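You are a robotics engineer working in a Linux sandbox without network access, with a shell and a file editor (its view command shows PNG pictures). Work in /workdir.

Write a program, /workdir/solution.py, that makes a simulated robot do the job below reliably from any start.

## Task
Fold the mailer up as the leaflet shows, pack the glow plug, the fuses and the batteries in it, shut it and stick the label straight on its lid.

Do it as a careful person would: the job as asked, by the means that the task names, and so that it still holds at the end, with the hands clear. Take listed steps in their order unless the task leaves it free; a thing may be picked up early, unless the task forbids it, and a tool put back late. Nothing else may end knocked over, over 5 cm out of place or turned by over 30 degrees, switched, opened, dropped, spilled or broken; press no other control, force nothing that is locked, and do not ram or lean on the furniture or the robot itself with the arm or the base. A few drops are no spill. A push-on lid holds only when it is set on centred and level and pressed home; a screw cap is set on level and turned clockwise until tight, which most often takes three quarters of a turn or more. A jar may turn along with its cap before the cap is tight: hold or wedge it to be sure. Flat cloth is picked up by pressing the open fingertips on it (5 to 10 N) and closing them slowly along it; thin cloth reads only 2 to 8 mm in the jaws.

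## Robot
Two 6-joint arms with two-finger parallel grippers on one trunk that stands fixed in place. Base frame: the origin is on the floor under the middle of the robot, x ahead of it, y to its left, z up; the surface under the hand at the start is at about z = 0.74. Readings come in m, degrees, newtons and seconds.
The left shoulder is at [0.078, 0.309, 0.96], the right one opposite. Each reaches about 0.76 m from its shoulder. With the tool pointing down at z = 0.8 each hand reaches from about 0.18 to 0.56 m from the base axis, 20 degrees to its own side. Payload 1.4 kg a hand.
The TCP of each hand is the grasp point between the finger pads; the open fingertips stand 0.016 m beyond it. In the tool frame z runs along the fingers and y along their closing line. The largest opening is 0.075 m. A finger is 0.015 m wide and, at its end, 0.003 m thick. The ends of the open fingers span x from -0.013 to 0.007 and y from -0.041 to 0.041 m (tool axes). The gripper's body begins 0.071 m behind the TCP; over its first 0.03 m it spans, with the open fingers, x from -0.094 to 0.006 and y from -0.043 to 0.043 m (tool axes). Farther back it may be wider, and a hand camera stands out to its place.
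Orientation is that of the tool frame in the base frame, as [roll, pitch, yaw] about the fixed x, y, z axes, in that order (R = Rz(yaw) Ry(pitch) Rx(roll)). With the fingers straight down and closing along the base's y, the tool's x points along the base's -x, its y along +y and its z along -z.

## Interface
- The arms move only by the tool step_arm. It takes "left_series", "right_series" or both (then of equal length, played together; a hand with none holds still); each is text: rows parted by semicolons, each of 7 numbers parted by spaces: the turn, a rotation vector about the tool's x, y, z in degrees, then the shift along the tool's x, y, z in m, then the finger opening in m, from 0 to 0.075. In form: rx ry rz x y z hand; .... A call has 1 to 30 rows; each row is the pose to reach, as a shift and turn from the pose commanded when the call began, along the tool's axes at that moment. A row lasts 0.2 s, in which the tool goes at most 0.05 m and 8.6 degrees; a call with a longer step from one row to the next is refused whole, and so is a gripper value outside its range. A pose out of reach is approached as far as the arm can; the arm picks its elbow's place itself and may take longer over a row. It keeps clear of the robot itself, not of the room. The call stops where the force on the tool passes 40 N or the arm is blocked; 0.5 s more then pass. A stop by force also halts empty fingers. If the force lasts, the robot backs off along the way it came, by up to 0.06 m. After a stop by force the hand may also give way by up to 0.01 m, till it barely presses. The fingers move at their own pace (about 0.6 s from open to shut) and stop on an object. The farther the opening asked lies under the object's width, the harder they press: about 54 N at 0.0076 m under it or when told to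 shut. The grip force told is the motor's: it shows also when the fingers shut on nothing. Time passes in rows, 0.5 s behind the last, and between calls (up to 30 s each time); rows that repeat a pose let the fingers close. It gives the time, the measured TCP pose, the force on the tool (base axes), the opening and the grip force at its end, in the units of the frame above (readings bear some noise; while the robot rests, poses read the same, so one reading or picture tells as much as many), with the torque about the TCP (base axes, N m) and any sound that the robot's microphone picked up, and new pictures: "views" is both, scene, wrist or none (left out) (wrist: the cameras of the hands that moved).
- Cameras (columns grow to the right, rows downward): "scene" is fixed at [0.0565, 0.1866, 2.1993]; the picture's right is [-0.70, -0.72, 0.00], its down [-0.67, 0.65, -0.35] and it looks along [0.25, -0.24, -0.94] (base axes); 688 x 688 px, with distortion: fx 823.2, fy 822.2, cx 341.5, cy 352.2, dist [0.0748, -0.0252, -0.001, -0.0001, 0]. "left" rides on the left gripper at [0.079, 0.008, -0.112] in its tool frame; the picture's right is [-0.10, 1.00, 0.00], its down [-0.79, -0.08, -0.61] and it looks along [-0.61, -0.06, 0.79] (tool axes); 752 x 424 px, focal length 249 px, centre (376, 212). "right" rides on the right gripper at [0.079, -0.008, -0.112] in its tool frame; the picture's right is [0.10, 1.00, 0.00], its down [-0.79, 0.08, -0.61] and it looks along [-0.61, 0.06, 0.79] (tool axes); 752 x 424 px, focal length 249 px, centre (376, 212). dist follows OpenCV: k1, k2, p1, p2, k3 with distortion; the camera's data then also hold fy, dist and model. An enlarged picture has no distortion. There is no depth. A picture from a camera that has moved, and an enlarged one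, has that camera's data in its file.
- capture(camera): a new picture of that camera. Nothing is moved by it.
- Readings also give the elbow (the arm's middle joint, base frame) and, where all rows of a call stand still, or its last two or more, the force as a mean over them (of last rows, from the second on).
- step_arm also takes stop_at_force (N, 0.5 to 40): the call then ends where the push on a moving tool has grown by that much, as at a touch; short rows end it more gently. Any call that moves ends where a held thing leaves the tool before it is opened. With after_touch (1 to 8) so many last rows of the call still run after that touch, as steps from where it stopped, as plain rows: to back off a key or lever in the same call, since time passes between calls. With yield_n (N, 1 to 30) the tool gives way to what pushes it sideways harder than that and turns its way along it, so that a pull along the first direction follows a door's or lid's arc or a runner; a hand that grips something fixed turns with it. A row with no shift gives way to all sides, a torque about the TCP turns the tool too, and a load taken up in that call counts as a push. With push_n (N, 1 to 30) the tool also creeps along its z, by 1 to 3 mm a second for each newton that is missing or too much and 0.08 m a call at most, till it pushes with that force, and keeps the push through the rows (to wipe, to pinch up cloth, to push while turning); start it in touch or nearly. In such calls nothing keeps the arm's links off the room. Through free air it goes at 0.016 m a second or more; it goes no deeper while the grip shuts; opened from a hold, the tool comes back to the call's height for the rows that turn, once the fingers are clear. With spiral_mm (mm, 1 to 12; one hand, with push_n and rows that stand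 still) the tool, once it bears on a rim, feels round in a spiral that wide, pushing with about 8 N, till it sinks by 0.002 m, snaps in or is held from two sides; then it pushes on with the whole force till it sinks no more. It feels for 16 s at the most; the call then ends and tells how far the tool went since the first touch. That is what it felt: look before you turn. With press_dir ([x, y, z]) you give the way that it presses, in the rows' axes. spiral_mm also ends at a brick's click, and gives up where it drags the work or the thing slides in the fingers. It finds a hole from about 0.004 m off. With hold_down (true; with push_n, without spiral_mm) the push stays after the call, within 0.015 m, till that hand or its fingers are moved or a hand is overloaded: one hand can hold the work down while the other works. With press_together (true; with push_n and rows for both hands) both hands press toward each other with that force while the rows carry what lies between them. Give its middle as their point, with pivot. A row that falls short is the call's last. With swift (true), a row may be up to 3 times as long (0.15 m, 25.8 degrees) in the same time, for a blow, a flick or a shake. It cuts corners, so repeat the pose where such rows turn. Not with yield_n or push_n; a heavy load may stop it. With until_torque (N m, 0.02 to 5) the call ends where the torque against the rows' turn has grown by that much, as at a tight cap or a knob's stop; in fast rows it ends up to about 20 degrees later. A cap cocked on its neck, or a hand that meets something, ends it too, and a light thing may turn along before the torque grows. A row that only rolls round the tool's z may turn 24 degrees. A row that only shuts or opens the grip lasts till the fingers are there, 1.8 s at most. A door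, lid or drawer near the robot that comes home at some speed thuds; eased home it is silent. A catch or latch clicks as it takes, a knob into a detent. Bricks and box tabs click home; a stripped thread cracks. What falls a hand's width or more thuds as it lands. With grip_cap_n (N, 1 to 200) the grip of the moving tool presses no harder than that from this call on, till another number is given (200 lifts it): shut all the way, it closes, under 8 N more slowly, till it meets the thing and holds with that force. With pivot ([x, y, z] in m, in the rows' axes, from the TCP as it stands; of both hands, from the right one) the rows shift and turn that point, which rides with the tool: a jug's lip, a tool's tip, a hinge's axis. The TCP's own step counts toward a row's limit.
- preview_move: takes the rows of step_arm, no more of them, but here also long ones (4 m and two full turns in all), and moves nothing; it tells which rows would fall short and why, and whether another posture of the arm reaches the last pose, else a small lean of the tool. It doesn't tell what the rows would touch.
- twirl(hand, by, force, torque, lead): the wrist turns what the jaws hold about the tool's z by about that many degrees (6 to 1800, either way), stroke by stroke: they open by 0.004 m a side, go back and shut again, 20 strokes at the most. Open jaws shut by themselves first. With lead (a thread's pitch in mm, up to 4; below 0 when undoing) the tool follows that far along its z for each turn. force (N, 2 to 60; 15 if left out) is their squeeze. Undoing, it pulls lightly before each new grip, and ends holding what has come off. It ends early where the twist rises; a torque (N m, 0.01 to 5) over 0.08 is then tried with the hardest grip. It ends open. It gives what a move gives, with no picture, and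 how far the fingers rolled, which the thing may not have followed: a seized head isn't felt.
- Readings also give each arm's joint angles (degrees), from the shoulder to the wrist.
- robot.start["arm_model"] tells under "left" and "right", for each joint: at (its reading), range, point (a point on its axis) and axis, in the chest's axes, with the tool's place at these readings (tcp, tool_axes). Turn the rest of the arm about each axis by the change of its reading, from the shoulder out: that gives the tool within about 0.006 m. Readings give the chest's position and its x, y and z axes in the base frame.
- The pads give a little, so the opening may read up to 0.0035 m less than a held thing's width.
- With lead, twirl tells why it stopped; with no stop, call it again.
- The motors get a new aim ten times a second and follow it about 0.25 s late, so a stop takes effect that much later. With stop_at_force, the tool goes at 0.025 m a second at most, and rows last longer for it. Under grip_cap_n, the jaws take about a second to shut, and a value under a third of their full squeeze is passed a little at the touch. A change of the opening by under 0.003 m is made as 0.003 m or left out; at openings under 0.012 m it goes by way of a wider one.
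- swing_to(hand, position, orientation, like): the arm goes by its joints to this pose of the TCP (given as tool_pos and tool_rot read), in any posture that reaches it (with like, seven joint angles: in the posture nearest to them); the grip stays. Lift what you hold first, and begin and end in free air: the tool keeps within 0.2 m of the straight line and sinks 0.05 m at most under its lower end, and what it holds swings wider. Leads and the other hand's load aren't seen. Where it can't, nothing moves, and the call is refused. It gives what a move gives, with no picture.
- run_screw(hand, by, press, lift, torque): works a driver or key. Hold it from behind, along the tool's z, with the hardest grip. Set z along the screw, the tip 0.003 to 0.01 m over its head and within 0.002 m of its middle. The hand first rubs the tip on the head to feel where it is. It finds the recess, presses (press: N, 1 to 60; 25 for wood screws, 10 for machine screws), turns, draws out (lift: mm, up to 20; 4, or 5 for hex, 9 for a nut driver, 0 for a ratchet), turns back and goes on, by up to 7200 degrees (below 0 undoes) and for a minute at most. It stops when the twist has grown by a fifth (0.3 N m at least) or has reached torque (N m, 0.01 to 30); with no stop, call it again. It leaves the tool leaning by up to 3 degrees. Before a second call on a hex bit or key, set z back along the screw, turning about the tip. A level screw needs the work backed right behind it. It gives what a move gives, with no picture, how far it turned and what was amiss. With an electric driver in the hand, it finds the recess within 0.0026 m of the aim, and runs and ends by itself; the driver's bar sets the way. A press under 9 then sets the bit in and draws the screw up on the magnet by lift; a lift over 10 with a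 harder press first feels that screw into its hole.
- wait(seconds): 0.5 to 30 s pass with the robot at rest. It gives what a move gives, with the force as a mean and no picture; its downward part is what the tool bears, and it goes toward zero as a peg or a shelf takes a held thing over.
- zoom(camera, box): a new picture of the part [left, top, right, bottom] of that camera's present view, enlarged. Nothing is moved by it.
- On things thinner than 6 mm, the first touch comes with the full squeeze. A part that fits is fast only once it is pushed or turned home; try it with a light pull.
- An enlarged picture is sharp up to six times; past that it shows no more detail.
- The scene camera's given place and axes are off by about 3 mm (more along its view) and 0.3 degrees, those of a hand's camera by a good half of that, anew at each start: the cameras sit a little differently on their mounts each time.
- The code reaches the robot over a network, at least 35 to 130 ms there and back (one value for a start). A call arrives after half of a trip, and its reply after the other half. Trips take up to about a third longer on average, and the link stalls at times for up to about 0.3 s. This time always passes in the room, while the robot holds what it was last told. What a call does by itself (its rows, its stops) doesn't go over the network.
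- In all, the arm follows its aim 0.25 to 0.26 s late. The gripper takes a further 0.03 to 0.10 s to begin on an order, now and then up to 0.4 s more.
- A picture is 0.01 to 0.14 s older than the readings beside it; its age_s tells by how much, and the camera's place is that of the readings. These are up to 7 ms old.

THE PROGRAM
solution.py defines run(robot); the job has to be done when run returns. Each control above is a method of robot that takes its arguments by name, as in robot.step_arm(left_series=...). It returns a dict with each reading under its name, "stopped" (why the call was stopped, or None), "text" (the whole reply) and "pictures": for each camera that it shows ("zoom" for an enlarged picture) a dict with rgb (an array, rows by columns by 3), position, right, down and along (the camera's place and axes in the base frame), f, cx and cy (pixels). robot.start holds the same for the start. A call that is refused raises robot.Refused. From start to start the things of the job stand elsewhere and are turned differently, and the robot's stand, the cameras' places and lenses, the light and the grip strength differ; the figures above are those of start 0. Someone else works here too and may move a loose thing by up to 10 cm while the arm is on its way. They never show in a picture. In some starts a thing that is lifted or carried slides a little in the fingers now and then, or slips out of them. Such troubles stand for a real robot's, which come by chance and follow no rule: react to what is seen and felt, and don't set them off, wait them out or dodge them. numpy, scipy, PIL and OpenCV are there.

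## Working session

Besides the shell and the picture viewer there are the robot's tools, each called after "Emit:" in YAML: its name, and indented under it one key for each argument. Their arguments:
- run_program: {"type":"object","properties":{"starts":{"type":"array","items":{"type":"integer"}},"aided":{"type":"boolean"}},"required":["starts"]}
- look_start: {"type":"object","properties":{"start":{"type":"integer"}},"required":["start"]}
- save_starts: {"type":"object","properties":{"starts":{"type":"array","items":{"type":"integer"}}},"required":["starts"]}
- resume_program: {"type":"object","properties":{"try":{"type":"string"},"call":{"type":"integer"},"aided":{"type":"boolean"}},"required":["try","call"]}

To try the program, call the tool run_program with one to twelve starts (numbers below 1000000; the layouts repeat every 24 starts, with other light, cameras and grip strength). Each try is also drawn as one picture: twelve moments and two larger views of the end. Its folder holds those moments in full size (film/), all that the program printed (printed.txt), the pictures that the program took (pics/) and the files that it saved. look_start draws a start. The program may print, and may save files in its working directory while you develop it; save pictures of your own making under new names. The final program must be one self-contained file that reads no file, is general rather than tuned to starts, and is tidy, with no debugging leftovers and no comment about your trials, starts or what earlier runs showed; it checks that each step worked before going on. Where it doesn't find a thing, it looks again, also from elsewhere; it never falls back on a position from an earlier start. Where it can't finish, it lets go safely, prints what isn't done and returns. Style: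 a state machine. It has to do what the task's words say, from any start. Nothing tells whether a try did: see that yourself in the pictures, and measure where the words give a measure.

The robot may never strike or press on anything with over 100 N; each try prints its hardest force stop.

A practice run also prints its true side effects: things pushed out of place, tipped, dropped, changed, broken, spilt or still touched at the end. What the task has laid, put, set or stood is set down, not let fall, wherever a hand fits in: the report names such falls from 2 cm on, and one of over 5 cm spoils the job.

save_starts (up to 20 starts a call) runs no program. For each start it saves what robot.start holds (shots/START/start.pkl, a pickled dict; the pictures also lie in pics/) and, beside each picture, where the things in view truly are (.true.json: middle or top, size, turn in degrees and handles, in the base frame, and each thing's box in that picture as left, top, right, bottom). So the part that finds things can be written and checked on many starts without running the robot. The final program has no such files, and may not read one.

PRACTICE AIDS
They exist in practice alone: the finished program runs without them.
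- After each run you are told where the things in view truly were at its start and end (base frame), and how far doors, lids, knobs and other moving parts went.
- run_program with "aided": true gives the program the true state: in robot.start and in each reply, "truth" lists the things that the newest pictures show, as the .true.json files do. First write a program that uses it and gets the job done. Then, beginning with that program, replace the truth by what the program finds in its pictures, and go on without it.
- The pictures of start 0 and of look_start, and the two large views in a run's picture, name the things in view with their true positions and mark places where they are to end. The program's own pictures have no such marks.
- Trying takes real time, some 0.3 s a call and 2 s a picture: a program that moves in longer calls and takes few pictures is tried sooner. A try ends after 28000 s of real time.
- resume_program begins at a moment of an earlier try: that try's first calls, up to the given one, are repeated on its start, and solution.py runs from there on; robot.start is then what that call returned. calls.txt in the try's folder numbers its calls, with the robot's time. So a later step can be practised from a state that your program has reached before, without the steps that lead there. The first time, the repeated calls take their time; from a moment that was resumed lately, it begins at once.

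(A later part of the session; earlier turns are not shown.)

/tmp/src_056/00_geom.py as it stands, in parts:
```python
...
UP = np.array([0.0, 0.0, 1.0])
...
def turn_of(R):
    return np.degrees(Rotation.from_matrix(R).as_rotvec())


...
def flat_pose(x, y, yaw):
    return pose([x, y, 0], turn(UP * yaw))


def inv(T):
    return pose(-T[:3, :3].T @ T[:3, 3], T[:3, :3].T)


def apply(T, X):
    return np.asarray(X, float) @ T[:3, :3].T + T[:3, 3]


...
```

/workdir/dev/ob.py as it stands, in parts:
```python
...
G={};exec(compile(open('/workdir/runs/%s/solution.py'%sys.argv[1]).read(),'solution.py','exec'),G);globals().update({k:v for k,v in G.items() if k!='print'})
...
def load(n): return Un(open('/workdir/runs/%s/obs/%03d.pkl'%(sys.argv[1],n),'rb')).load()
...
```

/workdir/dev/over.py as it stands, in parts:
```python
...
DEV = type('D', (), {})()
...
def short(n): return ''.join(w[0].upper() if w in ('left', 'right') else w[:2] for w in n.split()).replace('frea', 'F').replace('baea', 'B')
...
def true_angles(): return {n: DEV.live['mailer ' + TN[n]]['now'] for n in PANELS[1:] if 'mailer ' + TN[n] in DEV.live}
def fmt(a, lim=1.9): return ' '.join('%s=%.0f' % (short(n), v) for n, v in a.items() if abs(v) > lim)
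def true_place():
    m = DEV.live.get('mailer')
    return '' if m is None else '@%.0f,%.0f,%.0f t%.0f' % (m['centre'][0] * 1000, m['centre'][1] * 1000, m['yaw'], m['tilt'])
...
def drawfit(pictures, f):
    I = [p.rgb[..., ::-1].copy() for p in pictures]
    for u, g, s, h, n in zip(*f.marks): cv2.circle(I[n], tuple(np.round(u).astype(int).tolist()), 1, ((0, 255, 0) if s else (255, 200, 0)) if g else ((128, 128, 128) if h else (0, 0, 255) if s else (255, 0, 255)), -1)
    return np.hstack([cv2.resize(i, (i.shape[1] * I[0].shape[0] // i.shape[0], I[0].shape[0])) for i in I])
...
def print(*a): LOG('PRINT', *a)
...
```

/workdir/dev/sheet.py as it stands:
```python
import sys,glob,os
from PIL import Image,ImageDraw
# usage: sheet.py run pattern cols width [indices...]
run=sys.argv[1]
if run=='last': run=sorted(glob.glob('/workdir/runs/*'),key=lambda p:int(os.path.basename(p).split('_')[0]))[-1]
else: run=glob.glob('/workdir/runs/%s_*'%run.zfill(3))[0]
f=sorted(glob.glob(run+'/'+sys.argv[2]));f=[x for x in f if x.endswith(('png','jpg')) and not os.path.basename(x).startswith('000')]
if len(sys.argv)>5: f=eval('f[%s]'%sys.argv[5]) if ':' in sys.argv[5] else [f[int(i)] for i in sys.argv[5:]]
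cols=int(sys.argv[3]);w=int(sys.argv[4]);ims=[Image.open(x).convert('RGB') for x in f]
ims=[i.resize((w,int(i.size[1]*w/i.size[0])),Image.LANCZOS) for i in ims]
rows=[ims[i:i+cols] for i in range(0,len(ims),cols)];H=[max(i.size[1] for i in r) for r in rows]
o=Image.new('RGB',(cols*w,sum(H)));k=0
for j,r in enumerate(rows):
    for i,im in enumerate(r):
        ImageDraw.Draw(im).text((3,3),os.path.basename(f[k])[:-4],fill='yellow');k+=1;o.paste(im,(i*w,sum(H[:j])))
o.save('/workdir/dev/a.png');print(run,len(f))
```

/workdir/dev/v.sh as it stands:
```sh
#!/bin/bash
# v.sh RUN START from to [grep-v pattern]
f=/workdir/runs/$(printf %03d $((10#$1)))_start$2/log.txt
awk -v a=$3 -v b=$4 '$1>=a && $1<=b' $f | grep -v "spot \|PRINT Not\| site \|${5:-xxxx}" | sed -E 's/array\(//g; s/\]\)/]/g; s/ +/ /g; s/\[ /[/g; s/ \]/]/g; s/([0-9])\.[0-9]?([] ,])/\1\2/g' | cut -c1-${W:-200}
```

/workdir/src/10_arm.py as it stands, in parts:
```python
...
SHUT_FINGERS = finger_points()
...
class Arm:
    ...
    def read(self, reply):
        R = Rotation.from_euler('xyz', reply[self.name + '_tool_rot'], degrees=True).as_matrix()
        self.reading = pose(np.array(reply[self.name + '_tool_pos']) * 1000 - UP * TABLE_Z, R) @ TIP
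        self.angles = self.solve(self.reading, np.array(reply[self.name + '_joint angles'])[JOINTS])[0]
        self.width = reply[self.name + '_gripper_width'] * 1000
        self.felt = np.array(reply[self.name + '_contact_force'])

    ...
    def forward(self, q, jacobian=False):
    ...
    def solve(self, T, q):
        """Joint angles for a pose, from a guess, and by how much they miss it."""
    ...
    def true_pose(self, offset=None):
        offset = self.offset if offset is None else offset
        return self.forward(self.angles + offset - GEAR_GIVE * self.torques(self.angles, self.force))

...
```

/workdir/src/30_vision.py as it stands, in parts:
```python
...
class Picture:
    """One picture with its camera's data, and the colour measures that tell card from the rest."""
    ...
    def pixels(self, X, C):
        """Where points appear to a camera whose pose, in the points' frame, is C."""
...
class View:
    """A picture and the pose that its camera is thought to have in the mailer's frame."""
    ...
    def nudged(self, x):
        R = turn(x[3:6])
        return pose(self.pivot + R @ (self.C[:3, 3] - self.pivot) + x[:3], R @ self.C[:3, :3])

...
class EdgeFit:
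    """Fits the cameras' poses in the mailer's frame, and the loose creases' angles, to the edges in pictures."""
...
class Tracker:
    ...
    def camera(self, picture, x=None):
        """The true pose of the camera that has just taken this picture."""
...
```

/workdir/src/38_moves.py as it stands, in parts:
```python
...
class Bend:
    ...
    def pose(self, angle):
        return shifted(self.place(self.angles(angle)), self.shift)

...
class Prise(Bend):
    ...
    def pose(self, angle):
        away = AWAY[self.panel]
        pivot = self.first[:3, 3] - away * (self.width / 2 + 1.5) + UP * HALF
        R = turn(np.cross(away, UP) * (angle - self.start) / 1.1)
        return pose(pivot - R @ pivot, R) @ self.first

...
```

```bash
cd /workdir; dev/v.sh 076 24 0 999; python3 dev/sheet.py 076_start24 'pics/*zoom.png' 3 500 0:6
```

```text
384 resumed (24, 3822) take_stock261
387 see32 lr ok 752/83 d3,-2,-0 fr=73(70)
391 hold r [38 -5 7] aim [35 -2 6] F [1 -5 18] | fr=70 ba=58 RF=90 RB=80 @437,52,-92 t0
394 touch left back ear [-0 -2 -5] F [-1 7 -2]
394 true [-124 98 19] [4 -0 0] 215 40 fr=70 ba=58 RF=90 RB=80
394 stroke0 l [-125 82 5] aim [-125 85 10] F [-1 7 -2] | fr=70 ba=58 RF=90 RB=80 @437,52,-92 t0
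396 stroke 64/60 off 7 push 1 out 0 l [-114 39 34] aim [-113 46 35] F [-3 3 -1] | fr=70 ba=88 RF=90 RB=80 LB=11 @437,52,-92 t0
398 stroke 71/100 off 5 push 1 out -0 l [-105 47 38] aim [-89 38 39] F [-5 6 -2] | fr=70 ba=92 RF=90 RB=80 LB=12 Lwi=14 @443,48,-96 t1
400 stroke 137/125 off 5 push 3 out -0 l [-65 48 40] aim [-72 42 37] F [-2 -1 -0] | fr=70 ba=79 RF=90 RB=80 LB=23 Lwi=85 @453,39,-102 t0
401 stroke 155/150 off 9 push 2 out -0 l [-59 59 38] aim [-61 51 32] F [-2 -2 1] | fr=70 ba=70 RF=90 RB=80 LB=23 Lwi=97 @453,39,-102 t0
405 dwell l [-61 59 38] aim [-61 51 32] F [-3 -3 1] | fr=70 ba=70 RF=90 RB=80 LB=23 Lwi=97 @453,39,-102 t0
409 see33 lr ok 565/170 d16,-11,-9 fr=70(70) ba=70(69) fl=49() LB=22() Lwi=0(54)
409 -- fold_ears | fr=70(70) ba=70(69) fl=49 LB=22 Lwi=0(54) @439,49,-100 @453,40,-102 t0 c293Traceback (most recent call last):
  File "/workdir/dev/sheet.py", line 6, in <module>
    else: run=glob.glob('/workdir/runs/%s_*'%run.zfill(3))[0]
              ~~~~~~~~~~~~~~~~~~~~~~~~~~~~~~~~~~~~~~~~~~~~^^^
IndexError: list index out of range
```

View /workdir/dev/a.png

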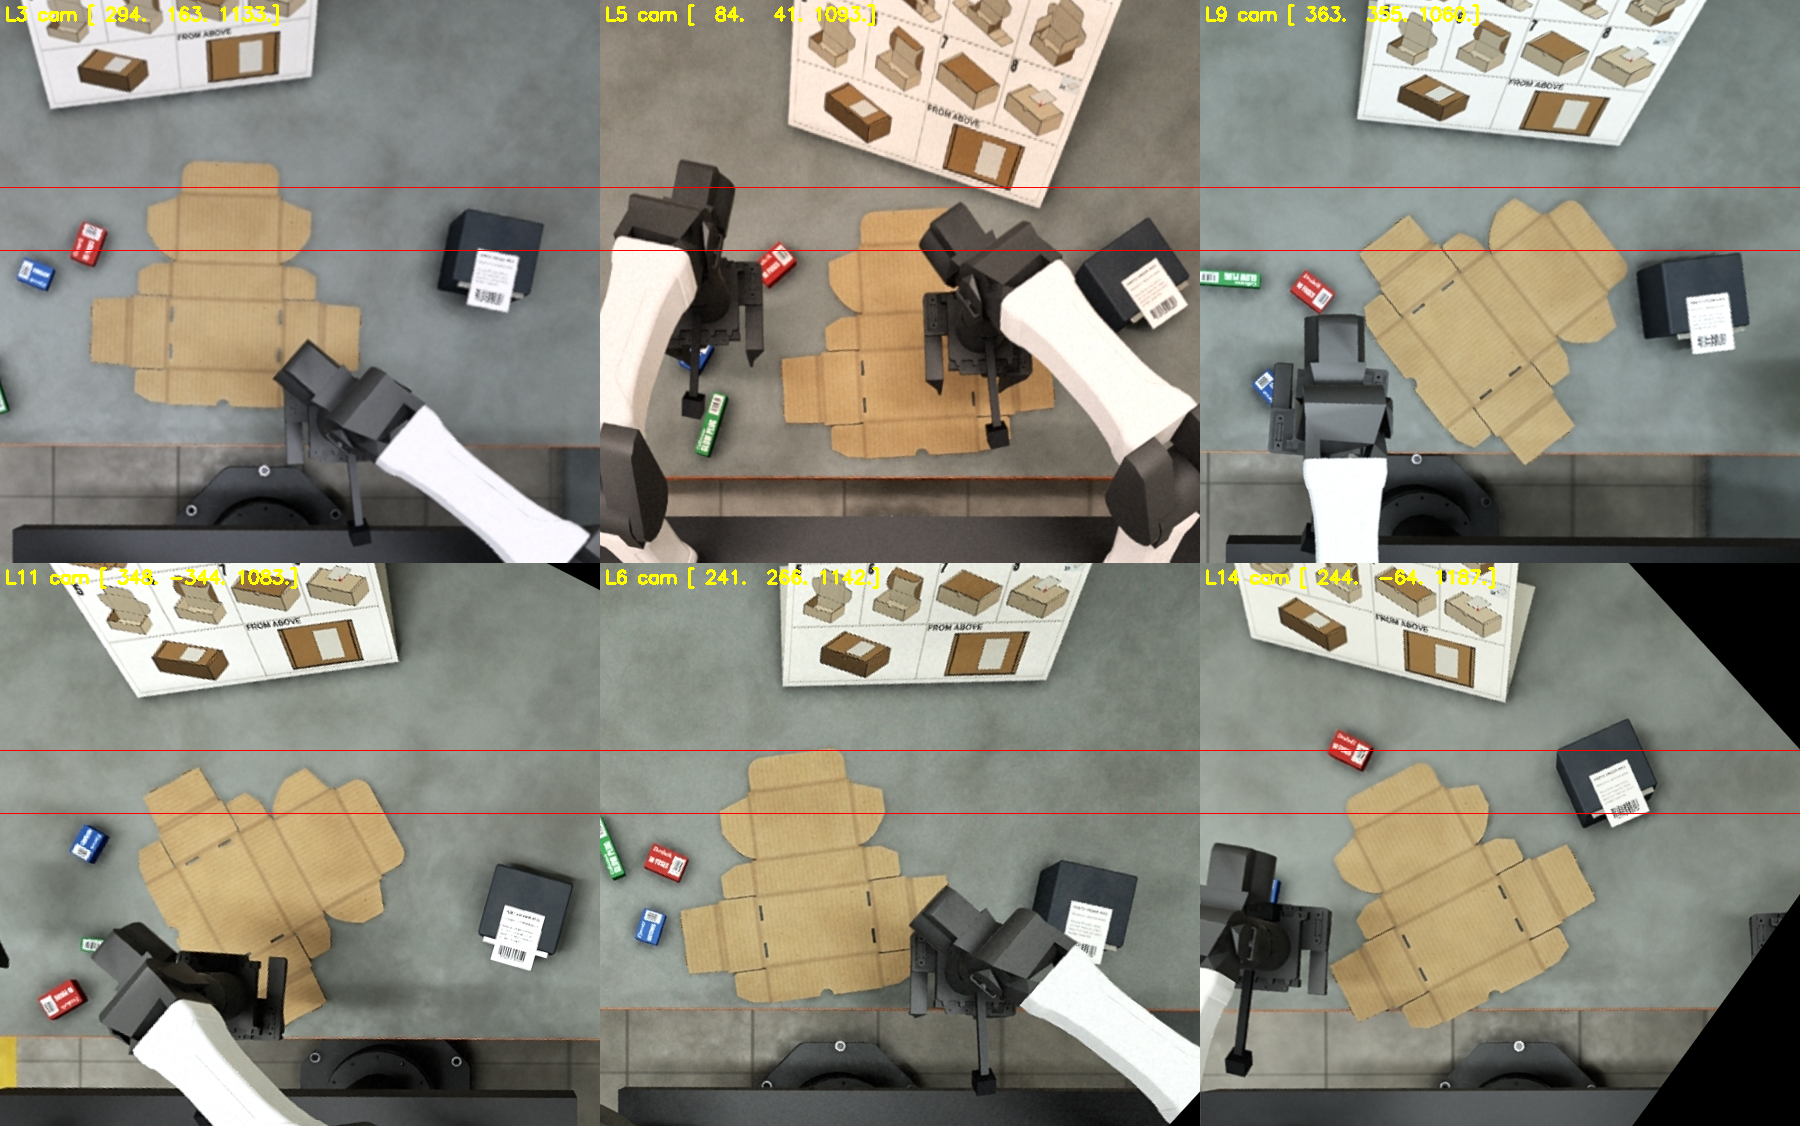

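```bash
cd /workdir; python3 dev/sheet.py 076 'pics/*zoom.png' 3 450 0:6
```

```text
/workdir/runs/076_start24 6
```

View /workdir/dev/a.png

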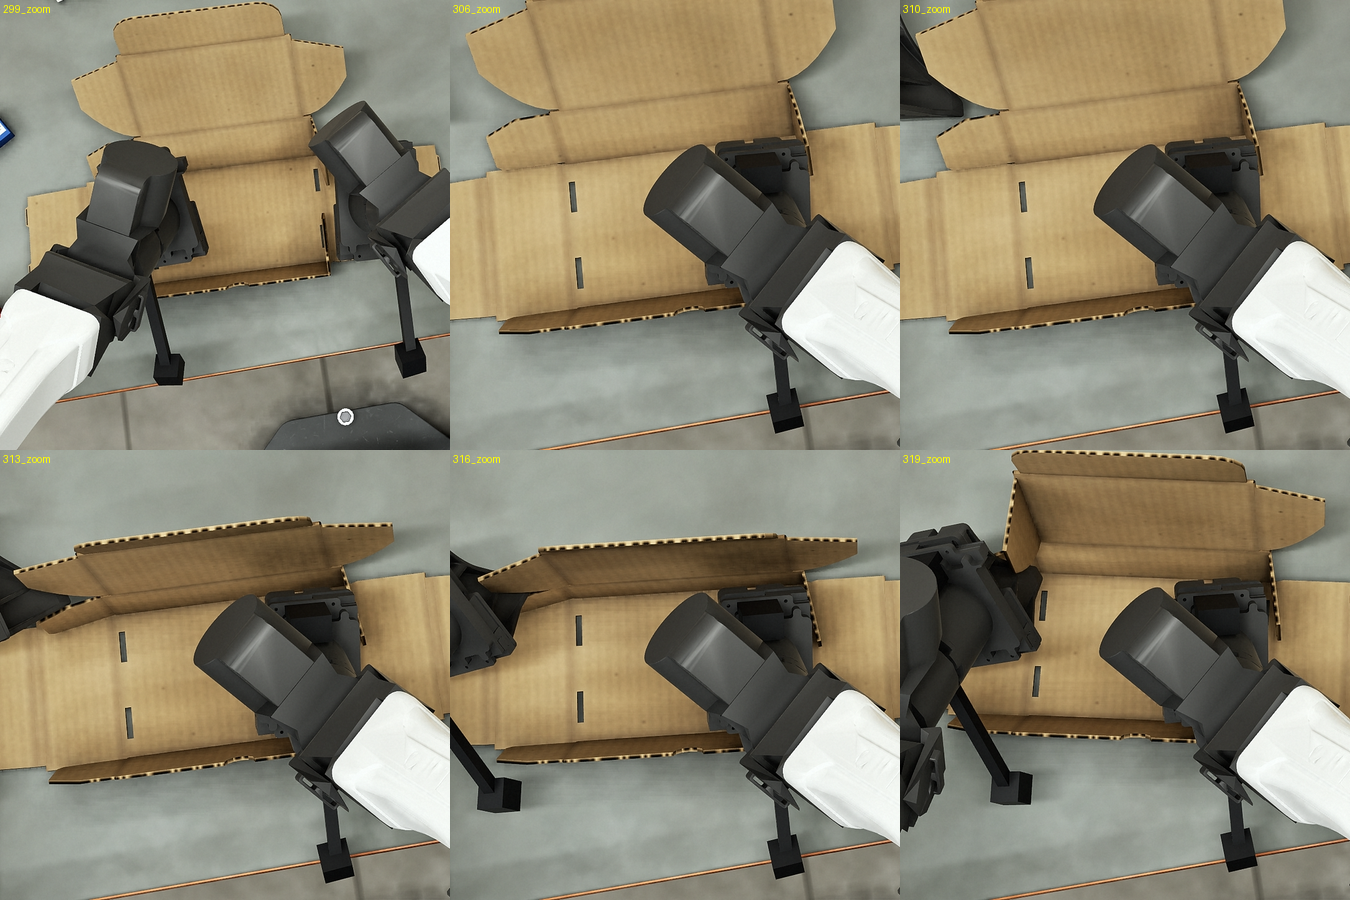

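```bash
cd /workdir; cat dev/ob.py; cat dev/lib.py | head -40; grep " see" runs/075_start24/log.txt | cut -c1-110 | sed -n 14,36p
```

```text
# usage: ob.py RUNDIR N  -> loads tracker k from obs/N.pkl
import sys,os,pickle,io,numpy as np
G={};exec(compile(open('/workdir/runs/%s/solution.py'%sys.argv[1]).read(),'solution.py','exec'),G);globals().update({k:v for k,v in G.items() if k!='print'})
DEV.robot=None
def load(n): return Un(open('/workdir/runs/%s/obs/%03d.pkl'%(sys.argv[1],n),'rb')).load()
if __name__=='__main__':
  for n in map(int,sys.argv[2:]):
    k,pics,live=load(n)
    for a in k.rig.arms.values():
        print(n,a.name,'true',a.true_pose()[:3,3],'aim',a.forward(a.aim)[:3,3],'q',a.angles+a.offset,'aim',a.aim,'cmd',a.command[:3,3])
    l,r=k.rig.arms.values();print('apart',apart(l.body(l.command),r.body(r.command)),l.low,l.high)
import numpy as np, cv2, time
from scipy.spatial.transform import Rotation as Rot

def rotv(v): return Rot.from_rotvec(v).as_matrix()
def logr(R): return Rot.from_matrix(R).as_rotvec()
def rpy(a): return Rot.from_euler('xyz', a, degrees=True).as_matrix()
def torpy(R): return Rot.from_matrix(R).as_euler('xyz', degrees=True)
def unit(v):
    v=np.asarray(v,float); return v/np.linalg.norm(v)
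def pose(p,R):
    T=np.eye(4);T[:3,:3]=R;T[:3,3]=p;return T
def frame(z,x):
    z=unit(z);x=unit(np.asarray(x,float)-z*np.dot(x,z));return np.stack([x,np.cross(z,x),z],1)
def inv(T):
    return pose(-T[:3,:3].T@T[:3,3],T[:3,:3].T)

class Kin:
    IDX=[0,1,3,4,5,6]
    def __init__(s,m,chest):
        s.at=np.radians(np.array(m['at'])[s.IDX]);s.rng=np.radians(np.array(m['range'])[s.IDX])
        s.pt=np.array(m['point'])[s.IDX]+chest;s.ax=np.array(m['axis'])[s.IDX];s.ax/=np.linalg.norm(s.ax,axis=1)[:,None]
        u,_,v=np.linalg.svd(np.array(m['tool_axes']).T);s.T0=pose(np.array(m['tcp'])+chest,u@v)
        s.K=[np.array([[0,-a[2],a[1]],[a[2],0,-a[0]],[-a[1],a[0],0]]) for a in s.ax];s.K2=[k@k for k in s.K]
    def fk(s,q,full=False):
        R=np.eye(3);t=np.zeros(3);P=[];A=[]
        for i in range(6):
            P.append(R@s.pt[i]+t);A.append(R@s.ax[i]);d=q[i]-s.at[i]
            r=np.eye(3)+np.sin(d)*s.K[i]+(1-np.cos(d))*s.K2[i]
            t=t+R@(s.pt[i]-r@s.pt[i]);R=R@r
        T=pose(R@s.T0[:3,3]+t,R@s.T0[:3,:3])
        if not full: return T
        P=np.array(P);A=np.array(A)
        return T,np.vstack([np.cross(A,T[:3,3]-P).T,A.T]),P
    def ik(s,T,q=None,n=60):
        q=s.at.copy() if q is None else q.copy()
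        W=np.array([1,1,1,.2,.2,.2])
        for _ in range(n):
            F,J,_=s.fk(q,True);e=np.r_[T[:3,3]-F[:3,3],logr(T[:3,:3]@F[:3,:3].T)]*W
            if np.abs(e).max()<1e-5:break
            J=J*W[:,None];dq=J.T@np.linalg.solve(J@J.T+1e-4*np.eye(6),e)
164.2   see14 lr ok 585/47 d0,-0,0
182.2   see15 lr ok 572/43 d0,-0,-0 fr=6(5)
186.5   see16 lr ok 570/50 d-0,0,0
204.7   see17 lr ok 586/38 d-0,-0,0 fr=7(6)
209.7   see18 lr ok 640/47 d-0,0,-0
232.5   see19 lr ok 574/41 d0,0,-0 fl=11(12)
239.4   see20 lr ok 397/31 d0,0,0
252.9   see21 lr ok 429/62 d0,-0,0 fr=14(14)
258.8   see22 lr ok 440/59 d0,0,0 fr=10(14)
279.8   see23 lr ok 474/60 d0,0,0 fr=80(79) fl=7(12)
287.7   see24 lr ok 387/33 d-0,-1,1 fl=9()
303.6   see25 lr ok 409/96 d3,-1,0 fr=79(79) ba=68(67) li=-1(0)
312.5   see26 lr ok 471/53 d3,0,-1
326.5   see27 lr ok 471/48 d1,0,0
332.4   see28 lr ok 630/91 d-1,-0,-0
355.6   see29 lr ok 606/38 d-0,1,-0 ba=59(58) li=-2(-0) RB=78(80)
359.8   see30 lr ok 795/117 d-1,0,-0
382.2   see31 lr ok 819/42 d-0,0,-0 fr=73(70) RF=89(90)
387.9   see32 lr ok 746/81 d4,-2,-0
408.3   see33 lr ok 586/159 d14,-8,-9 fr=71(70) ba=68(69) fl=38() LB=18() Lwi=0(55)
428.4   see34 lr ok 440/115 d1,-0,-0
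446.0   see35 lr ok 333/102 d1,-1,0
455.8   see36 lr ok 603/127 d-1,0,0 fr=70(69) fl=10() Lwi=0(55)
```

```bash
cd /workdir; cat > dev/t34.py <<'E'
import sys;sys.argv=['',sys.argv[1]]+sys.argv[2:]
exec(open('/workdir/dev/ob.py').read().split("if __name__")[0])
def pics(ps):
    o=[]
    for d,b in ps:
        p=Picture(dict(rgb=cv2.imdecode(b,1),f=1,cx=0,cy=0,position=[0,0,0],right=[1,0,0],down=[0,1,0],along=[0,0,1]),d['camera']);p.__dict__.update(d);o.append(p)
    return o
def truth(k,live):
    DEV.live=live;return {**k.angles,**true_angles()}
def free(k,p,A,x=None):
    x=k.x if x is None else x
    arm=k.rig.arms[p.camera];M=flat_pose(*x[k.PLACE]);C=inv(M)@k.camera(p,x);mount=inv(arm.forward(arm.angles))@p.pose@pose(x[k.MOUNTS[arm.name]])
    g=EdgeFit([View(p,C)],np.diag([8,8,8,3,3,3])**2,A,{},np.zeros(6),[30,20,12,8,5,3,3])
    T=g.views[0].nudged(g.x)@inv(mount);T0=C@inv(mount)
    return T[:3,3]-T0[:3,3],g.x[3:6],g.matched,g.missed
if __name__=='__main__':
  for n in map(int,sys.argv[2:]):
    k,ps,live=load(n);P=pics(ps);A=truth(k,live)
    G['_observe'](k,*P)
    print(n,'off',k.x[0:6],k.x[9:15],'mount',k.x[6:9],k.x[15:18],'place',k.x[24:27],true_place())
    for p in P: print('    ',p.camera,*free(k,p,A))
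E
python3 dev/t34.py 075_start24 23 25 27 28 29 30 31 32 33
```

```text
23 off [-2.4 -0.   1.4  3.7 -1.6  2.2] [ 1.4  0.6  0.4 -0.1  1.2  1.4] mount [0.3 0.3 0.6] [-0.2  0.9 -0.1] place [ 409.1   50.2 -171.7] @425,42,-174 t0
     left [ 1.9  0.9 -2.7] [0.7 0.2 0.5] 260 19
     right [-0.3  1.5  0.1] [-0.7  0.1  0.2] 194 39
25 off [-2.2 -0.   1.4  3.9 -1.1  2.2] [ 1.5 -0.   0.2  0.   0.8  1.5] mount [0.3 0.3 0.7] [-0.1  0.9 -0.1] place [ 420.    54.7 -107.7] @438,47,-110 t0
     left [-0.2  0.2  0. ] [-0.  -0.1 -0.1] 215 56
     right [0.2 2.5 0.2] [-0.7  0.   0.1] 189 34
27 off [-2.2  0.   1.4  4.3 -1.9  1.6] [ 1.4 -0.3  0.5 -0.1  0.7  2.3] mount [0.1 0.2 0.7] [-0.1  1.  -0.1] place [421.6  61.  -90.2] @436,52,-92 t0
     left [0.1 0.  1.4] [-0.2  0.   0.1] 269 11
     right [-0.4  1.4 -6. ] [1.1 0.7 0.7] 169 56
28 off [-2.6  0.   1.1  4.3 -1.7  1.7] [ 1.9 -0.4  0.7  0.2  1.4  2.5] mount [0.1 0.2 0.9] [-0.1  0.8 -0.1] place [420.2  60.6 -90.2] @436,52,-92 t0
     left [0.2 0.4 0.3] [-0.1  0.   0. ] 366 48
     right [-0.2 -0.6  0.5] [ 0.1 -0.1 -0.1] 264 43
29 off [-2.8  0.1  1.1  4.1 -1.8  1.4] [ 1.6 -0.6  0.8  0.1  0.8  2. ] mount [0.1 0.2 0.8] [-0.2  1.1 -0.1] place [420.1  61.2 -90.3] @437,52,-92 t0
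     left [-0.4  0.5 -0.7] [ 0.3 -0.1 -0.1] 312 33
     right [ 0.9  0.3 -1. ] [0.5 0.2 0.2] 277 17
30 off [-2.9  0.1  1.   4.4 -1.9  1.4] [ 1.3 -0.7  0.9  0.3  1.2  2.1] mount [0.1 0.2 0.9] [-0.3  1.1 -0.1] place [419.2  61.7 -90.3] @437,52,-92 t0
     left [-0.2 -0.8  0.1] [ 0.1  0.1 -0.1] 397 53
     right [ 0.5 -1.2  0.1] [ 0.3 -0.   0. ] 362 82
31 off [-2.8  0.2  1.   4.3 -2.   1.4] [ 1.6 -0.6  0.9  0.3  1.   2. ] mount [0.1 0.2 0.9] [-0.3  1.2 -0.2] place [419.1  61.7 -90.3] @437,52,-92 t0
     left [ 0.3 -0.9 -0.5] [ 0.4 -0.1 -0.1] 345 32
     right [ 0.1 -0.6 -1.5] [0.6 0.1 0.3] 460 17
32 off [-2.1  1.5  2.8  6.  -1.3  2. ] [ 1.2 -0.5  0.7  0.3  1.   2.1] mount [0.2 0.2 0.9] [-0.3  1.2 -0.2] place [423.   59.9 -90.8] @437,52,-92 t0
     left [-0.1 -0.   0.7] [-0.4  0.2 -0.2] 279 32
     right [-0.2 -1.4 -0.1] [ 0.4 -0.1 -0.2] 468 55Traceback (most recent call last):
  File "/workdir/dev/t34.py", line 19, in <module>
    G['_observe'](k,*P)
    ~~~~~~~~~~~~~^^^^^^
  File "solution.py", line 799, in observe
    self.place(*self.search(self.rig.picture(camera), known[0][self.PLACE], 120, 90), 8, 3)
                            ~~~~~~~~~~~~~~~~^^^^^^^^
  File "solution.py", line 398, in picture
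    return Picture(self.take(self.robot.capture(camera=camera))['pictures'][camera], camera)
                             ^^^^^^^^^^^^^^^^^^
AttributeError: 'NoneType' object has no attribute 'capture'
```

```bash
cd /workdir; cat > dev/t35.py <<'E'
exec(open('/workdir/dev/t34.py').read().split("if __name__")[0].replace('"if __name__"','XX').replace("exec(open('/workdir/dev/ob.py').read().split(",'#') ) if 0 else None
import sys
src=open('/workdir/dev/t34.py').read();exec(src[:src.rindex("if __name__")])
_i=EdgeFit.__init__;FITS=[]
def init(s,views,spread,angles,loose,nudges,reaches):
    _i(s,views,spread,angles,loose,nudges,reaches);FITS.append(s);print('  fit',reaches[0],s.matched,s.missed,'prior %.0f merit %.0f'%(s.x@s.prior@s.x,s.merit),s.x[:s.n],fmt(s.angles))
EdgeFit.__init__=init
for n in map(int,sys.argv[2:]):
    k,ps,live=load(n);P=pics(ps);A=truth(k,live);print(fmt(k.angles),'|',fmt(A),{short(n):round(d,1) for n,d in k.doubt.items() if d})
    G['_observe'](k,*P)
    cv2.imwrite('/workdir/dev/a.png',np.vstack([drawfit(P,f) for f in FITS[:2]]))
E
python3 dev/t35.py 075_start24 32
```

```text
fr=73 ba=58 fl=11 RF=89 RB=79 | fr=70 ba=58 fl=11 RF=90 RB=80 {'fr': np.float64(1.9), 'ba': 3, 'li': np.float64(3.5), 'fl': np.float64(5.0), 'RF': np.float64(4.9), 'RB': np.float64(3.7)}
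  fit 12 504 224 prior 1 merit 279 [-1.7 -3.4 -3.5 -0.4  0.2 -0.2  0.1 -1.2 -0.2 -0.1 -0.  -0. ] fr=72 ba=58 fl=10 RF=90 RB=78
  fit 30 746 81 prior 7 merit 658 [  1.8 -23.2 -16.5  -5.5  -0.    0.4   0.1  -1.4  -0.1  -0.    0.    0. ] fr=73 ba=58 fl=12 RF=89 RB=78
  fit 12 519 222 prior 2 merit 295 [ 0.2 -8.3 -7.5 -1.   0.6 -0.7  0.1 -1.2 -0.2 -0.1 -0.  -0. ] fr=72 ba=58 fl=11 RF=90 RB=78
```

```bash
cd /workdir; cat > dev/t36.py <<'E'
import sys
src=open('/workdir/dev/t34.py').read();exec(src[:src.rindex("if __name__")])
for n in map(int,sys.argv[2:]):
    k,ps,live=load(n)
    for d,b in ps:
        a=k.rig.arms[d['camera']];m=inv(a.forward(a.angles))@d['pose']
        print(n,a.name,m[:3,3],turn_of(m[:3,:3]),'q',a.angles,'lag',a.aim-a.offset-a.angles,'F',a.felt,a.force,a.true_pose()[:3,3])
E
python3 dev/t36.py 075_start24 31 32; ls runs/075_start24/pics | sed -n '/^26[0-9]\|^27[0-9]/p' | tr '\n' ' '; cat runs/076_start24/pics/30[0-2]_left.json | tr -d ' \n' | cut -c1-900
```

```text
31 left [  78.6    8.6 -130.4] [-28.2 -30.8  92.1] q [ 32.3  16.1 121.9   0.2  97.8  29.4] lag [-0.4  0.5 -0.4  2.6 -0.2 -0.4] F [ 0.4  0.  -0.9] [0. 0. 0.] [424.1  90.2  96.1]
31 right [  79.6   -8.3 -127.5] [-30.6 -27.7  81. ] q [ 30.9  22.4 111.1  24.2  86.3  33.1] lag [ 0.   0.3 -0.   0.   0.   0.1] F [ 2.9  1.4 -0.6] [0. 0. 0.] [377.3 -59.4  89.1]
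32 left [  78.5    8.  -128.3] [-28.4 -31.1  91.5] q [ -3.3  67.   43.7  68.5  47.8 -10.4] lag [ 0.1  1.  -1.   1.6 -0.5 -0.1] F [-6.5 -0.4  0.3] [0. 0. 0.] [521.7 227.1  81.2]
32 right [  79.8   -8.3 -128.1] [-30.6 -27.6  81.1] q [ 43.   32.5 101.   15.  103.   42.1] lag [-0.4 -0.   0.  -0.2  0.2 -0.1] F [-4.  -3.3  0.7] [0. 0. 0.] [413.7  29.1  79.4]
262_left.json 262_left.png 263_right.json 263_right.png 278_left.json 278_left.png 279_right.json 279_right.png {"position":[0.4541,0.308,0.8951],"right":[0.2336,0.7294,-0.643],"down":[0.742,0.2937,0.6027],"along":[0.6283,-0.6178,-0.4726],"f":249.2,"cx":376.0,"cy":212.0,"age_s":0.026}
```

```bash
cd /workdir; cat > dev/t37.py <<'E'
import sys
src=open('/workdir/dev/t34.py').read();exec(src[:src.rindex("if __name__")])
n=int(sys.argv[2]);k,ps,live=load(n);P=pics(ps);L=k.rig.arms['left'];x0=k.x.copy();G['_observe'](k,*P);x1=k.x.copy()
I=cv2.resize(P[1].rgb[...,::-1],None,fx=2,fy=2)
for x,c in ((x0,(0,0,255)),(x1,(0,255,0))):
    C=k.camera(P[1],x);T=L.true_pose(x[:6]);print(T[:3,3],apply(inv(flat_pose(*x[24:27])),T[:3,3]))
    for u in P[1].pixels(apply(T,SHUT_FINGERS[::3]),C): cv2.circle(I,tuple(int(v) for v in 2*u+.5),1,c,-1)
J=cv2.resize(P[0].rgb[...,::-1],None,fx=2,fy=2)
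cv2.imwrite('/workdir/dev/a.png',np.hstack([I[200:700,900:1500],J[0:500,350:1150]]))
E
python3 dev/t37.py 075_start24 32
```

```text
[521.7 227.1  81.2] [-166.   101.6   81.2]
[503.5 220.9  66.8] [-162.1   78.2   66.8]
```

View /workdir/dev/a.png

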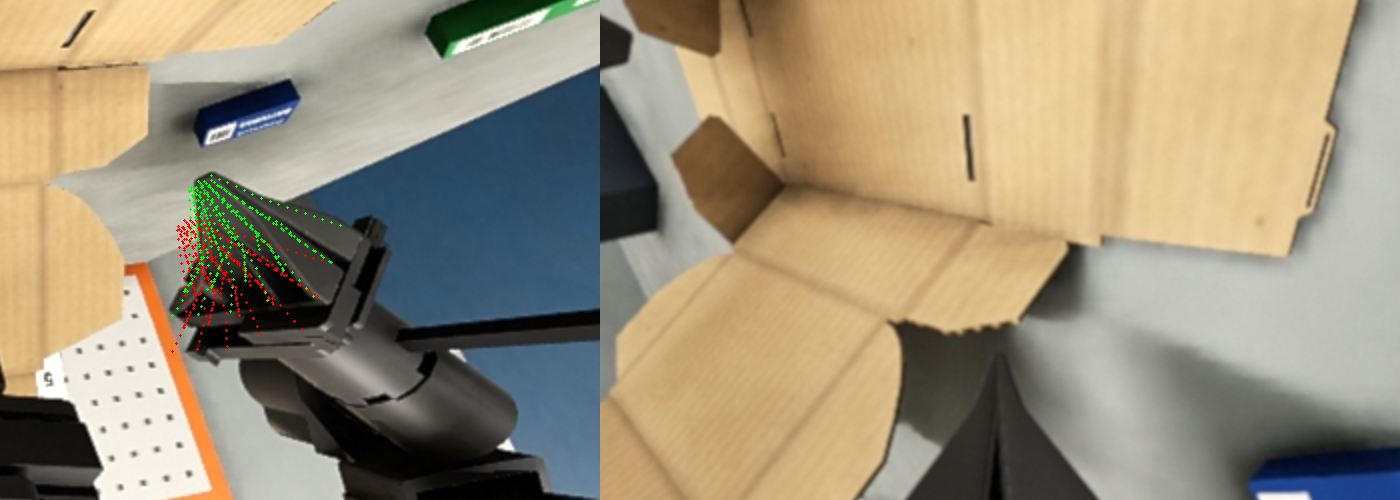

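```bash
cd /workdir; ls runs/076_start24/pics | grep png | tr '\n' ' '; cat > dev/t38.py <<'E'
import sys,json
src=open('/workdir/dev/t34.py').read();exec(src[:src.rindex("if __name__")])
n=32;k,ps,live=load(n);P=pics(ps);L=k.rig.arms['left'];R=k.rig.arms['right'];mounts={p.camera:inv(k.rig.arms[p.camera].forward(k.rig.arms[p.camera].angles))@p.pose for p in P}
x0=k.x.copy();G['_observe'](k,*P);x1=k.x.copy();A=truth(k,live)
def pic(name):
    d=json.load(open('/workdir/runs/076_start24/pics/%s.json'%name));d['rgb']=cv2.imread('/workdir/runs/076_start24/pics/%s.png'%name)[...,::-1];p=Picture(d,name.split('_')[1]);a=k.rig.arms[p.camera]
    a.angles=a.solve(p.pose@inv(mounts[p.camera]),a.angles)[0];print(name,a.angles);return p
l,r=pic(sys.argv[2]),pic(sys.argv[3]);R.force=-UP*22
I=cv2.resize(r.rgb[...,::-1],None,fx=2,fy=2)
for x,c in ((x0,(0,0,255)),(x1,(0,255,0))):
    C=k.camera(r,x);T=L.true_pose(x[:6]);print(apply(inv(flat_pose(*x[24:27])),T[:3,3]),free(k,l,A,x))
    for u in r.pixels(apply(T,SHUT_FINGERS[::3]),C): cv2.circle(I,tuple(int(v) for v in 2*u+.5),1,c,-1)
J=cv2.resize(l.rgb[...,::-1],None,fx=2,fy=2)
cv2.imwrite('/workdir/dev/a.png',np.hstack([I[100:600,800:1500],J[0:500,350:1150]]))
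E
python3 dev/t38.py 076_start24 309_left 311_right
```

```text
299_zoom.png 301_left.png 302_right.png 306_zoom.png 307_right.png 309_left.png 310_zoom.png 311_right.png 313_zoom.png 314_right.png 316_zoom.png 317_right.png 319_zoom.png 320_right.png 322_zoom.png 323_right.png 327_left.png 328_right.png 329_scene.png 330_left.png 331_right.png 332_zoom.png 309_left [ 0.7 67.9 55.5 48.4 46.8 -5. ]
311_right [ 42.4  41.9 105.2   2.3 103.1  41.4]
[-128.9  109.7   22. ] (array([ 3.7, -6.8,  0.5]), array([-0.6,  0.8, -0.1]), 226, 48)
[-126.6   84.9    7.5] (array([ 0.9, 16. , 14.4]), array([4.3, 0. , 0.1]), 214, 40)
```

```bash
cd /workdir; cat > dev/t39.py <<'E'
import sys,json
src=open('/workdir/dev/t34.py').read();exec(src[:src.rindex("if __name__")])
def offs(k,p,A,live):
    x=k.x;arm=k.rig.arms[p.camera];M=flat_pose(*x[k.PLACE]);C=inv(M)@k.camera(p,x);mount=inv(arm.forward(arm.angles))@p.pose@pose(x[k.MOUNTS[arm.name]])
    g=EdgeFit([View(p,C)],np.diag([20,20,20,6,6,6])**2,A,{},np.zeros(6),[30,30,20,12,8,5,3,3])
    m=live['mailer'];Mt=flat_pose(m['centre'][0]*1000,m['centre'][1]*1000,m['yaw'])
    T=Mt@g.views[0].nudged(g.x)@inv(mount)
    return arm.solve(T,arm.angles)[0]-arm.angles,g.matched,g.missed
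for n in map(int,sys.argv[3:]):
    k,ps,live=load(n);P=pics(ps);A=truth(k,live)
    for p in P:
        if p.camera==sys.argv[2] and 'mailer' in live: a=k.rig.arms[p.camera];print(n,*offs(k,p,A,live),'q',a.angles,'lag',a.aim-a.offset-a.angles,'F',a.felt)
E
python3 dev/t39.py 075_start24 left 21 22 23 25 27 28 29 30 31 32 33 34 35 36 37 38 39 40 41
```

```text
21 [-2.5  4.3 -5.8  6.1 -1.3 -0.1] 232 41 q [30.5 36.1 93.1 48.5 98.3 34.5] lag [ 0.4  0.3  0.   1.7 -0.6  0.3] F [-0.9  0.  -1. ]
22 [ 0.2  2.4 -5.4  7.4 -0.2  3.1] 248 45 q [ -4.5  25.6 121.1  26.5  47.2   0.3] lag [ 0.4 -0.  -0.4  0.4 -0.6  0.2] F [ 3.2  0.3 -0.7]
23 [-1.3  4.4 -4.2  5.  -2.4  1.7] 257 19 q [  1.8  23.6 121.   22.3  47.5   9.3] lag [ 0.6 -0.1  0.3 -0.6 -0.3  0.4] F [ 0.2 -0.3 -1.8]
25 [-3.9  2.6 -2.4  3.8 -1.5 -2.1] 214 56 q [ 47.1  22.2 106.6  41.2 109.8 115.4] lag [-0.2  0.   0.6  1.6  0.1  0. ] F [0.8 0.6 0.4]
27 [-0.   5.1 -3.7  4.4 -1.7  2.1] 268 11 q [ -8.6  -9.7 118.6  56.8  83.4 -62.3] lag [ 0.1  0.4 -0.1 -0.5 -0.2  0.1] F [1.8 0.2 1.1]
28 [-3.   3.6 -4.3  6.  -3.  -0.2] 366 47 q [ 31.5  18.4 121.6   1.2  97.7  29.1] lag [-0.3  0.1 -0.1 -0.4  0.1 -0.2] F [0.8 0.2 1.7]
29 [-3.3  3.8 -3.7  4.7 -3.1 -0.4] 312 33 q [ 32.1  16.9 121.    0.9  97.6  29.2] lag [-0.4  0.   0.2  2.2  0.  -0.3] F [ 0.7 -0.1 -1.8]
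30 [-3.3  3.7 -4.2  5.8 -3.  -0.4] 397 53 q [ 32.3  18.4 122.2   0.8  97.6  29.5] lag [-0.5 -0.3 -0.1  0.1 -0.  -0.5] F [-0.1  0.6  1.9]
31 [-3.2  3.8 -3.7  4.7 -3.2 -0.3] 346 32 q [ 32.3  16.1 121.9   0.2  97.8  29.4] lag [-0.4  0.5 -0.4  2.6 -0.2 -0.4] F [ 0.4  0.  -0.9]
32 [ -0.6  14.3 -21.7  19.4  -1.1   2.2] 279 32 q [ -3.3  67.   43.7  68.5  47.8 -10.4] lag [ 0.1  1.  -1.   1.6 -0.5 -0.1] F [-6.5 -0.4  0.3]
33 [ -1.7  12.9 -23.8  31.2  -6.5  -4.1] 76 157 q [  0.3  13.9 136.6 -24.6  59.8  22.2] lag [ 0.1  0.1  0.3 -0.3 -0.3  0.1] F [-0.2 -1.3 -2.3]
34 [-4.   6.5 -5.9  7.  -4.1 -2.7] 227 36 q [ -8.1 -10.5 119.9  55.4  83.4 -62. ] lag [ 0.   0.4 -0.3  0.2 -0.   0.2] F [-0.7 -0.6 -1.7]
35 [-0.5  5.3 -3.   3.3 -2.3  1.2] 168 13 q [ -8.2 -10.7 119.6  55.4  83.5 -62. ] lag [ 0.1  0.5  0.1  0.1 -0.1  0.1] F [ 0.5 -0.7 -1.7]
36 [ -0.6   9.9 -17.9  14.5  -1.8   1.3] 271 92 q [ -4.7  58.7  60.5  59.9  47.6 -10. ] lag [-0.3 -0.1  0.   0.  -0.6 -0.3] F [-6.6 -0.4  0. ]
37 [-0.8  5.3 -5.5  6.  -2.1  1.7] 284 34 q [  0.1  13.8 140.5 -23.5  59.3  22.4] lag [ 0.1  0.4  0.3 -0.1 -0.3  0.3] F [ 0.6 -0.7 -2.2]
38 [-1.8  4.9 -4.6  5.1 -1.9  1.1] 385 48 q [  9.4   7.6 132.5  23.4  71.8   7.8] lag [-0.4  0.2 -0.2  2.5  0.7 -1.1] F [-0.1  0.  -1.6]
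39 [-1.7  4.7 -4.7  5.6 -2.   0.4] 489 30 q [ 15.4  12.  123.3  19.6  82.4  14.4] lag [ 0.3 -0.4  0.4  0.1 -0.3  0.2] F [-0.3 -1.1 -1.8]
40 [-2.8  3.8 -4.3  5.9 -2.8 -0.1] 455 36 q [ 32.1  17.8 122.5   0.5  97.9  29. ] lag [-0.4 -0.   0.  -0.1 -0.  -0.1] F [-3.7  1.5  1.5]
41 [-2.9  4.  -3.9  5.1 -2.6 -0.2] 413 24 q [ 32.1  16.4 121.4   0.5  97.6  29.3] lag [-0.4  0.1  0.2  2.   0.2 -0.2] F [-0.7 -0.7 -0.7]
```

```bash
cd /workdir; sed -i 's/return arm.solve(T,arm.angles)\[0\]-arm.angles,g.matched,g.missed/F=arm.forward(arm.angles);return F[:3,3].round(),(T-F)[:3,3].round(),turn_of(T[:3,:3]@F[:3,:3].T),g.matched,g.missed/; s/,.q.,a.angles,.lag.*$/,a.angles.round())/' dev/t39.py; python3 dev/t39.py 075_start24 left 2 3 5 7 9 12 21 22 25 27 28 32 36 37;echo;  python3 dev/t39.py 075_start24 right 2 3 5 7 9 12 21 22 25 27 28 29 30 32; grep -- "--" runs/075_start24/log.txt | head -12 | cut -c1-120
```

```text
2 [276. 437. 215.] [  8. -18.  -4.] [-4.4  4.   2.2] 422 20 [-28.   6. 101.  75.  90. -27.]
3 [331. 251. 177.] [-2.  2.  1.] [-0.5  5.7  2.3] 222 100 [ 13.  10. 104.  65.  90. -18.]
5 [325. 198. 201.] [-1.  8. -8.] [0.6 5.9 2. ] 390 25 [ 26.  -6. 115.  53.  91. -28.]
7 [441.   3.  96.] [  3.  15. -13.] [1.9 5.6 1.5] 340 28 [38. 34. 91. 27. 89. -6.]
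9 [458.  86. 106.] [  3.  11. -15.] [0.7 6.  1. ] 385 24 [ 30.  23. 109.  14.  92.  -7.]
12 [423.  -2. 104.] [  4.  18. -12.] [2.  5.7 1.4] 343 30 [41. 32. 93. 28. 91. -2.]
21 [385. 109.  66.] [ 4. 12. -3.] [1.2 4.7 2.3] 232 41 [31. 36. 93. 49. 98. 34.]
22 [367. 200.  75.] [ 2. -3.  9.] [-0.9  6.5  2. ] 248 45 [ -4.  26. 121.  27.  47.   0.]
25 [358.  14. 105.] [  9.  23. -10.] [2.4 4.1 1.7] 214 56 [ 47.  22. 107.  41. 110. 115.]
27 [325. 359. 201.] [-4. -7. -7.] [-3.   5.7  1.7] 268 11 [ -9. -10. 119.  57.  83. -62.]
28 [434.  74.  96.] [  3.  14. -15.] [0.7 5.8 1.1] 366 47 [ 31.  18. 122.   1.  98.  29.]
32 [538. 211.  77.] [-17.   0. -10.] [-1.7 12.   2.3] 279 32 [ -3.  67.  44.  69.  48. -10.]
36 [516. 220.  75.] [5. 0. 4.] [-2.4  7.2  1.6] 271 92 [ -5.  59.  61.  60.  48. -10.]
37 [444. 192. 105.] [  4.  -1. -16.] [-2.6  6.7  0.3] 284 34 [  0.  14. 141. -24.  59.  22.]

2 [ 277. -184.  250.] [ 5. -3.  1.] [-1.1 -0.6 -2.5] 398 20 [24.  3. 95. 81. 89. 23.]
3 [ 331. -248.  175.] [ 2.  0. -0.] [-1.  -0.8 -2.5] 377 66 [ 13.  11. 104.  65.  90. -16.]
5 [382.  60.  93.] [ 6. -6. -1.] [-0.2 -0.6 -2.7] 306 16 [49. 36. 90. 29. 98. 25.]
7 [ 462. -221.   89.] [21. -0. -6.] [ 1.   0.4 -0.1] 225 98 [ 10.  23. 110.  22.  85.  -7.]
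9 [ 440. -227.   88.] [ 5. -3.  1.] [-0.  -0.2 -2.8] 313 15 [ 11.  19. 116.  20.  88.  -3.]
12 [ 301. -289.  193.] [4. 3. 3.] [-1.   0.2 -2.3] 325 24 [  6. -11. 120.  59.  84. -45.]
21 [ 303. -261.  192.] [-1.  3. -1.] [-0.4 -0.1 -2.9] 198 19 [ 12. -10. 120.  58.  86. -37.]
22 [386.  18.  82.] [ 5. -2. -3.] [-1.8 -0.4 -2.5] 177 30 [38. 50. 66. 59. 81. 30.]
25 [ 303. -259.  193.] [6. 0. 0.] [-0.2  1.1 -2.3] 201 35 [ 13. -10. 120.  57.  86. -37.]
27 [364.  34. 100.] [ 6. -2. -8.] [ 1.2 -1.4 -2.1] 167 51 [ 51.  30.  97.  31.  90. -40.]
28 [ 524. -116.   82.] [ 2.  2. -1.] [-1.5  1.9 -2. ] 264 42 [ 6. 61. 58. 52. 45.  9.]
29 [434. -91.  95.] [ 5. -3. -2.] [ 0.8  0.8 -1.7] 278 17 [ 18.  18. 138. -26.  72.  39.]
30 [326. -84.  81.] [ 5. -5. -1.] [-0.9  0.4 -2.5] 365 77 [ 27.  17. 123.  23.  74.  30.]
32 [424.  24.  79.] [ 4. -4. -0.] [ 0.  -0.2 -2.4] 469 53 [ 43.  33. 101.  15. 103.  42.]
  4.3 -- survey > lay_plan | @480,-132,-123 @489,-136,-125 t0 c8
 26.7 -- move_carton | @480,-132,-123 @489,-136,-125 t0 c22
 45.9 -- move_carton | @480,-132,-123 @489,-136,-125 t0 c36
 67.3 -- move_carton | @480,-132,-123 @489,-136,-125 t0 c50
 89.0 -- move_mailer | @396,14,-127 @410,6,-129 t0 c66
108.6 -- move_mailer | @405,21,-153 @421,11,-154 t0 c80
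126.7 -- move_mailer | @416,22,-172 @430,11,-174 t0 c96
143.5 -- raise_walls | fl=10(9) @416,21,-172 @430,9,-174 t0 c108
159.8 -- move_mailer | @409,50,-172 @425,40,-174 t0 c120
182.2 -- raise_walls | fr=6(5) @409,49,-172 @425,40,-174 t0 c135
204.7 -- raise_walls | @409,49,-172 @425,40,-174 t0 c150
232.5 -- raise_walls | ba=73(73) @409,50,-172 @425,40,-174 t0 c165
```

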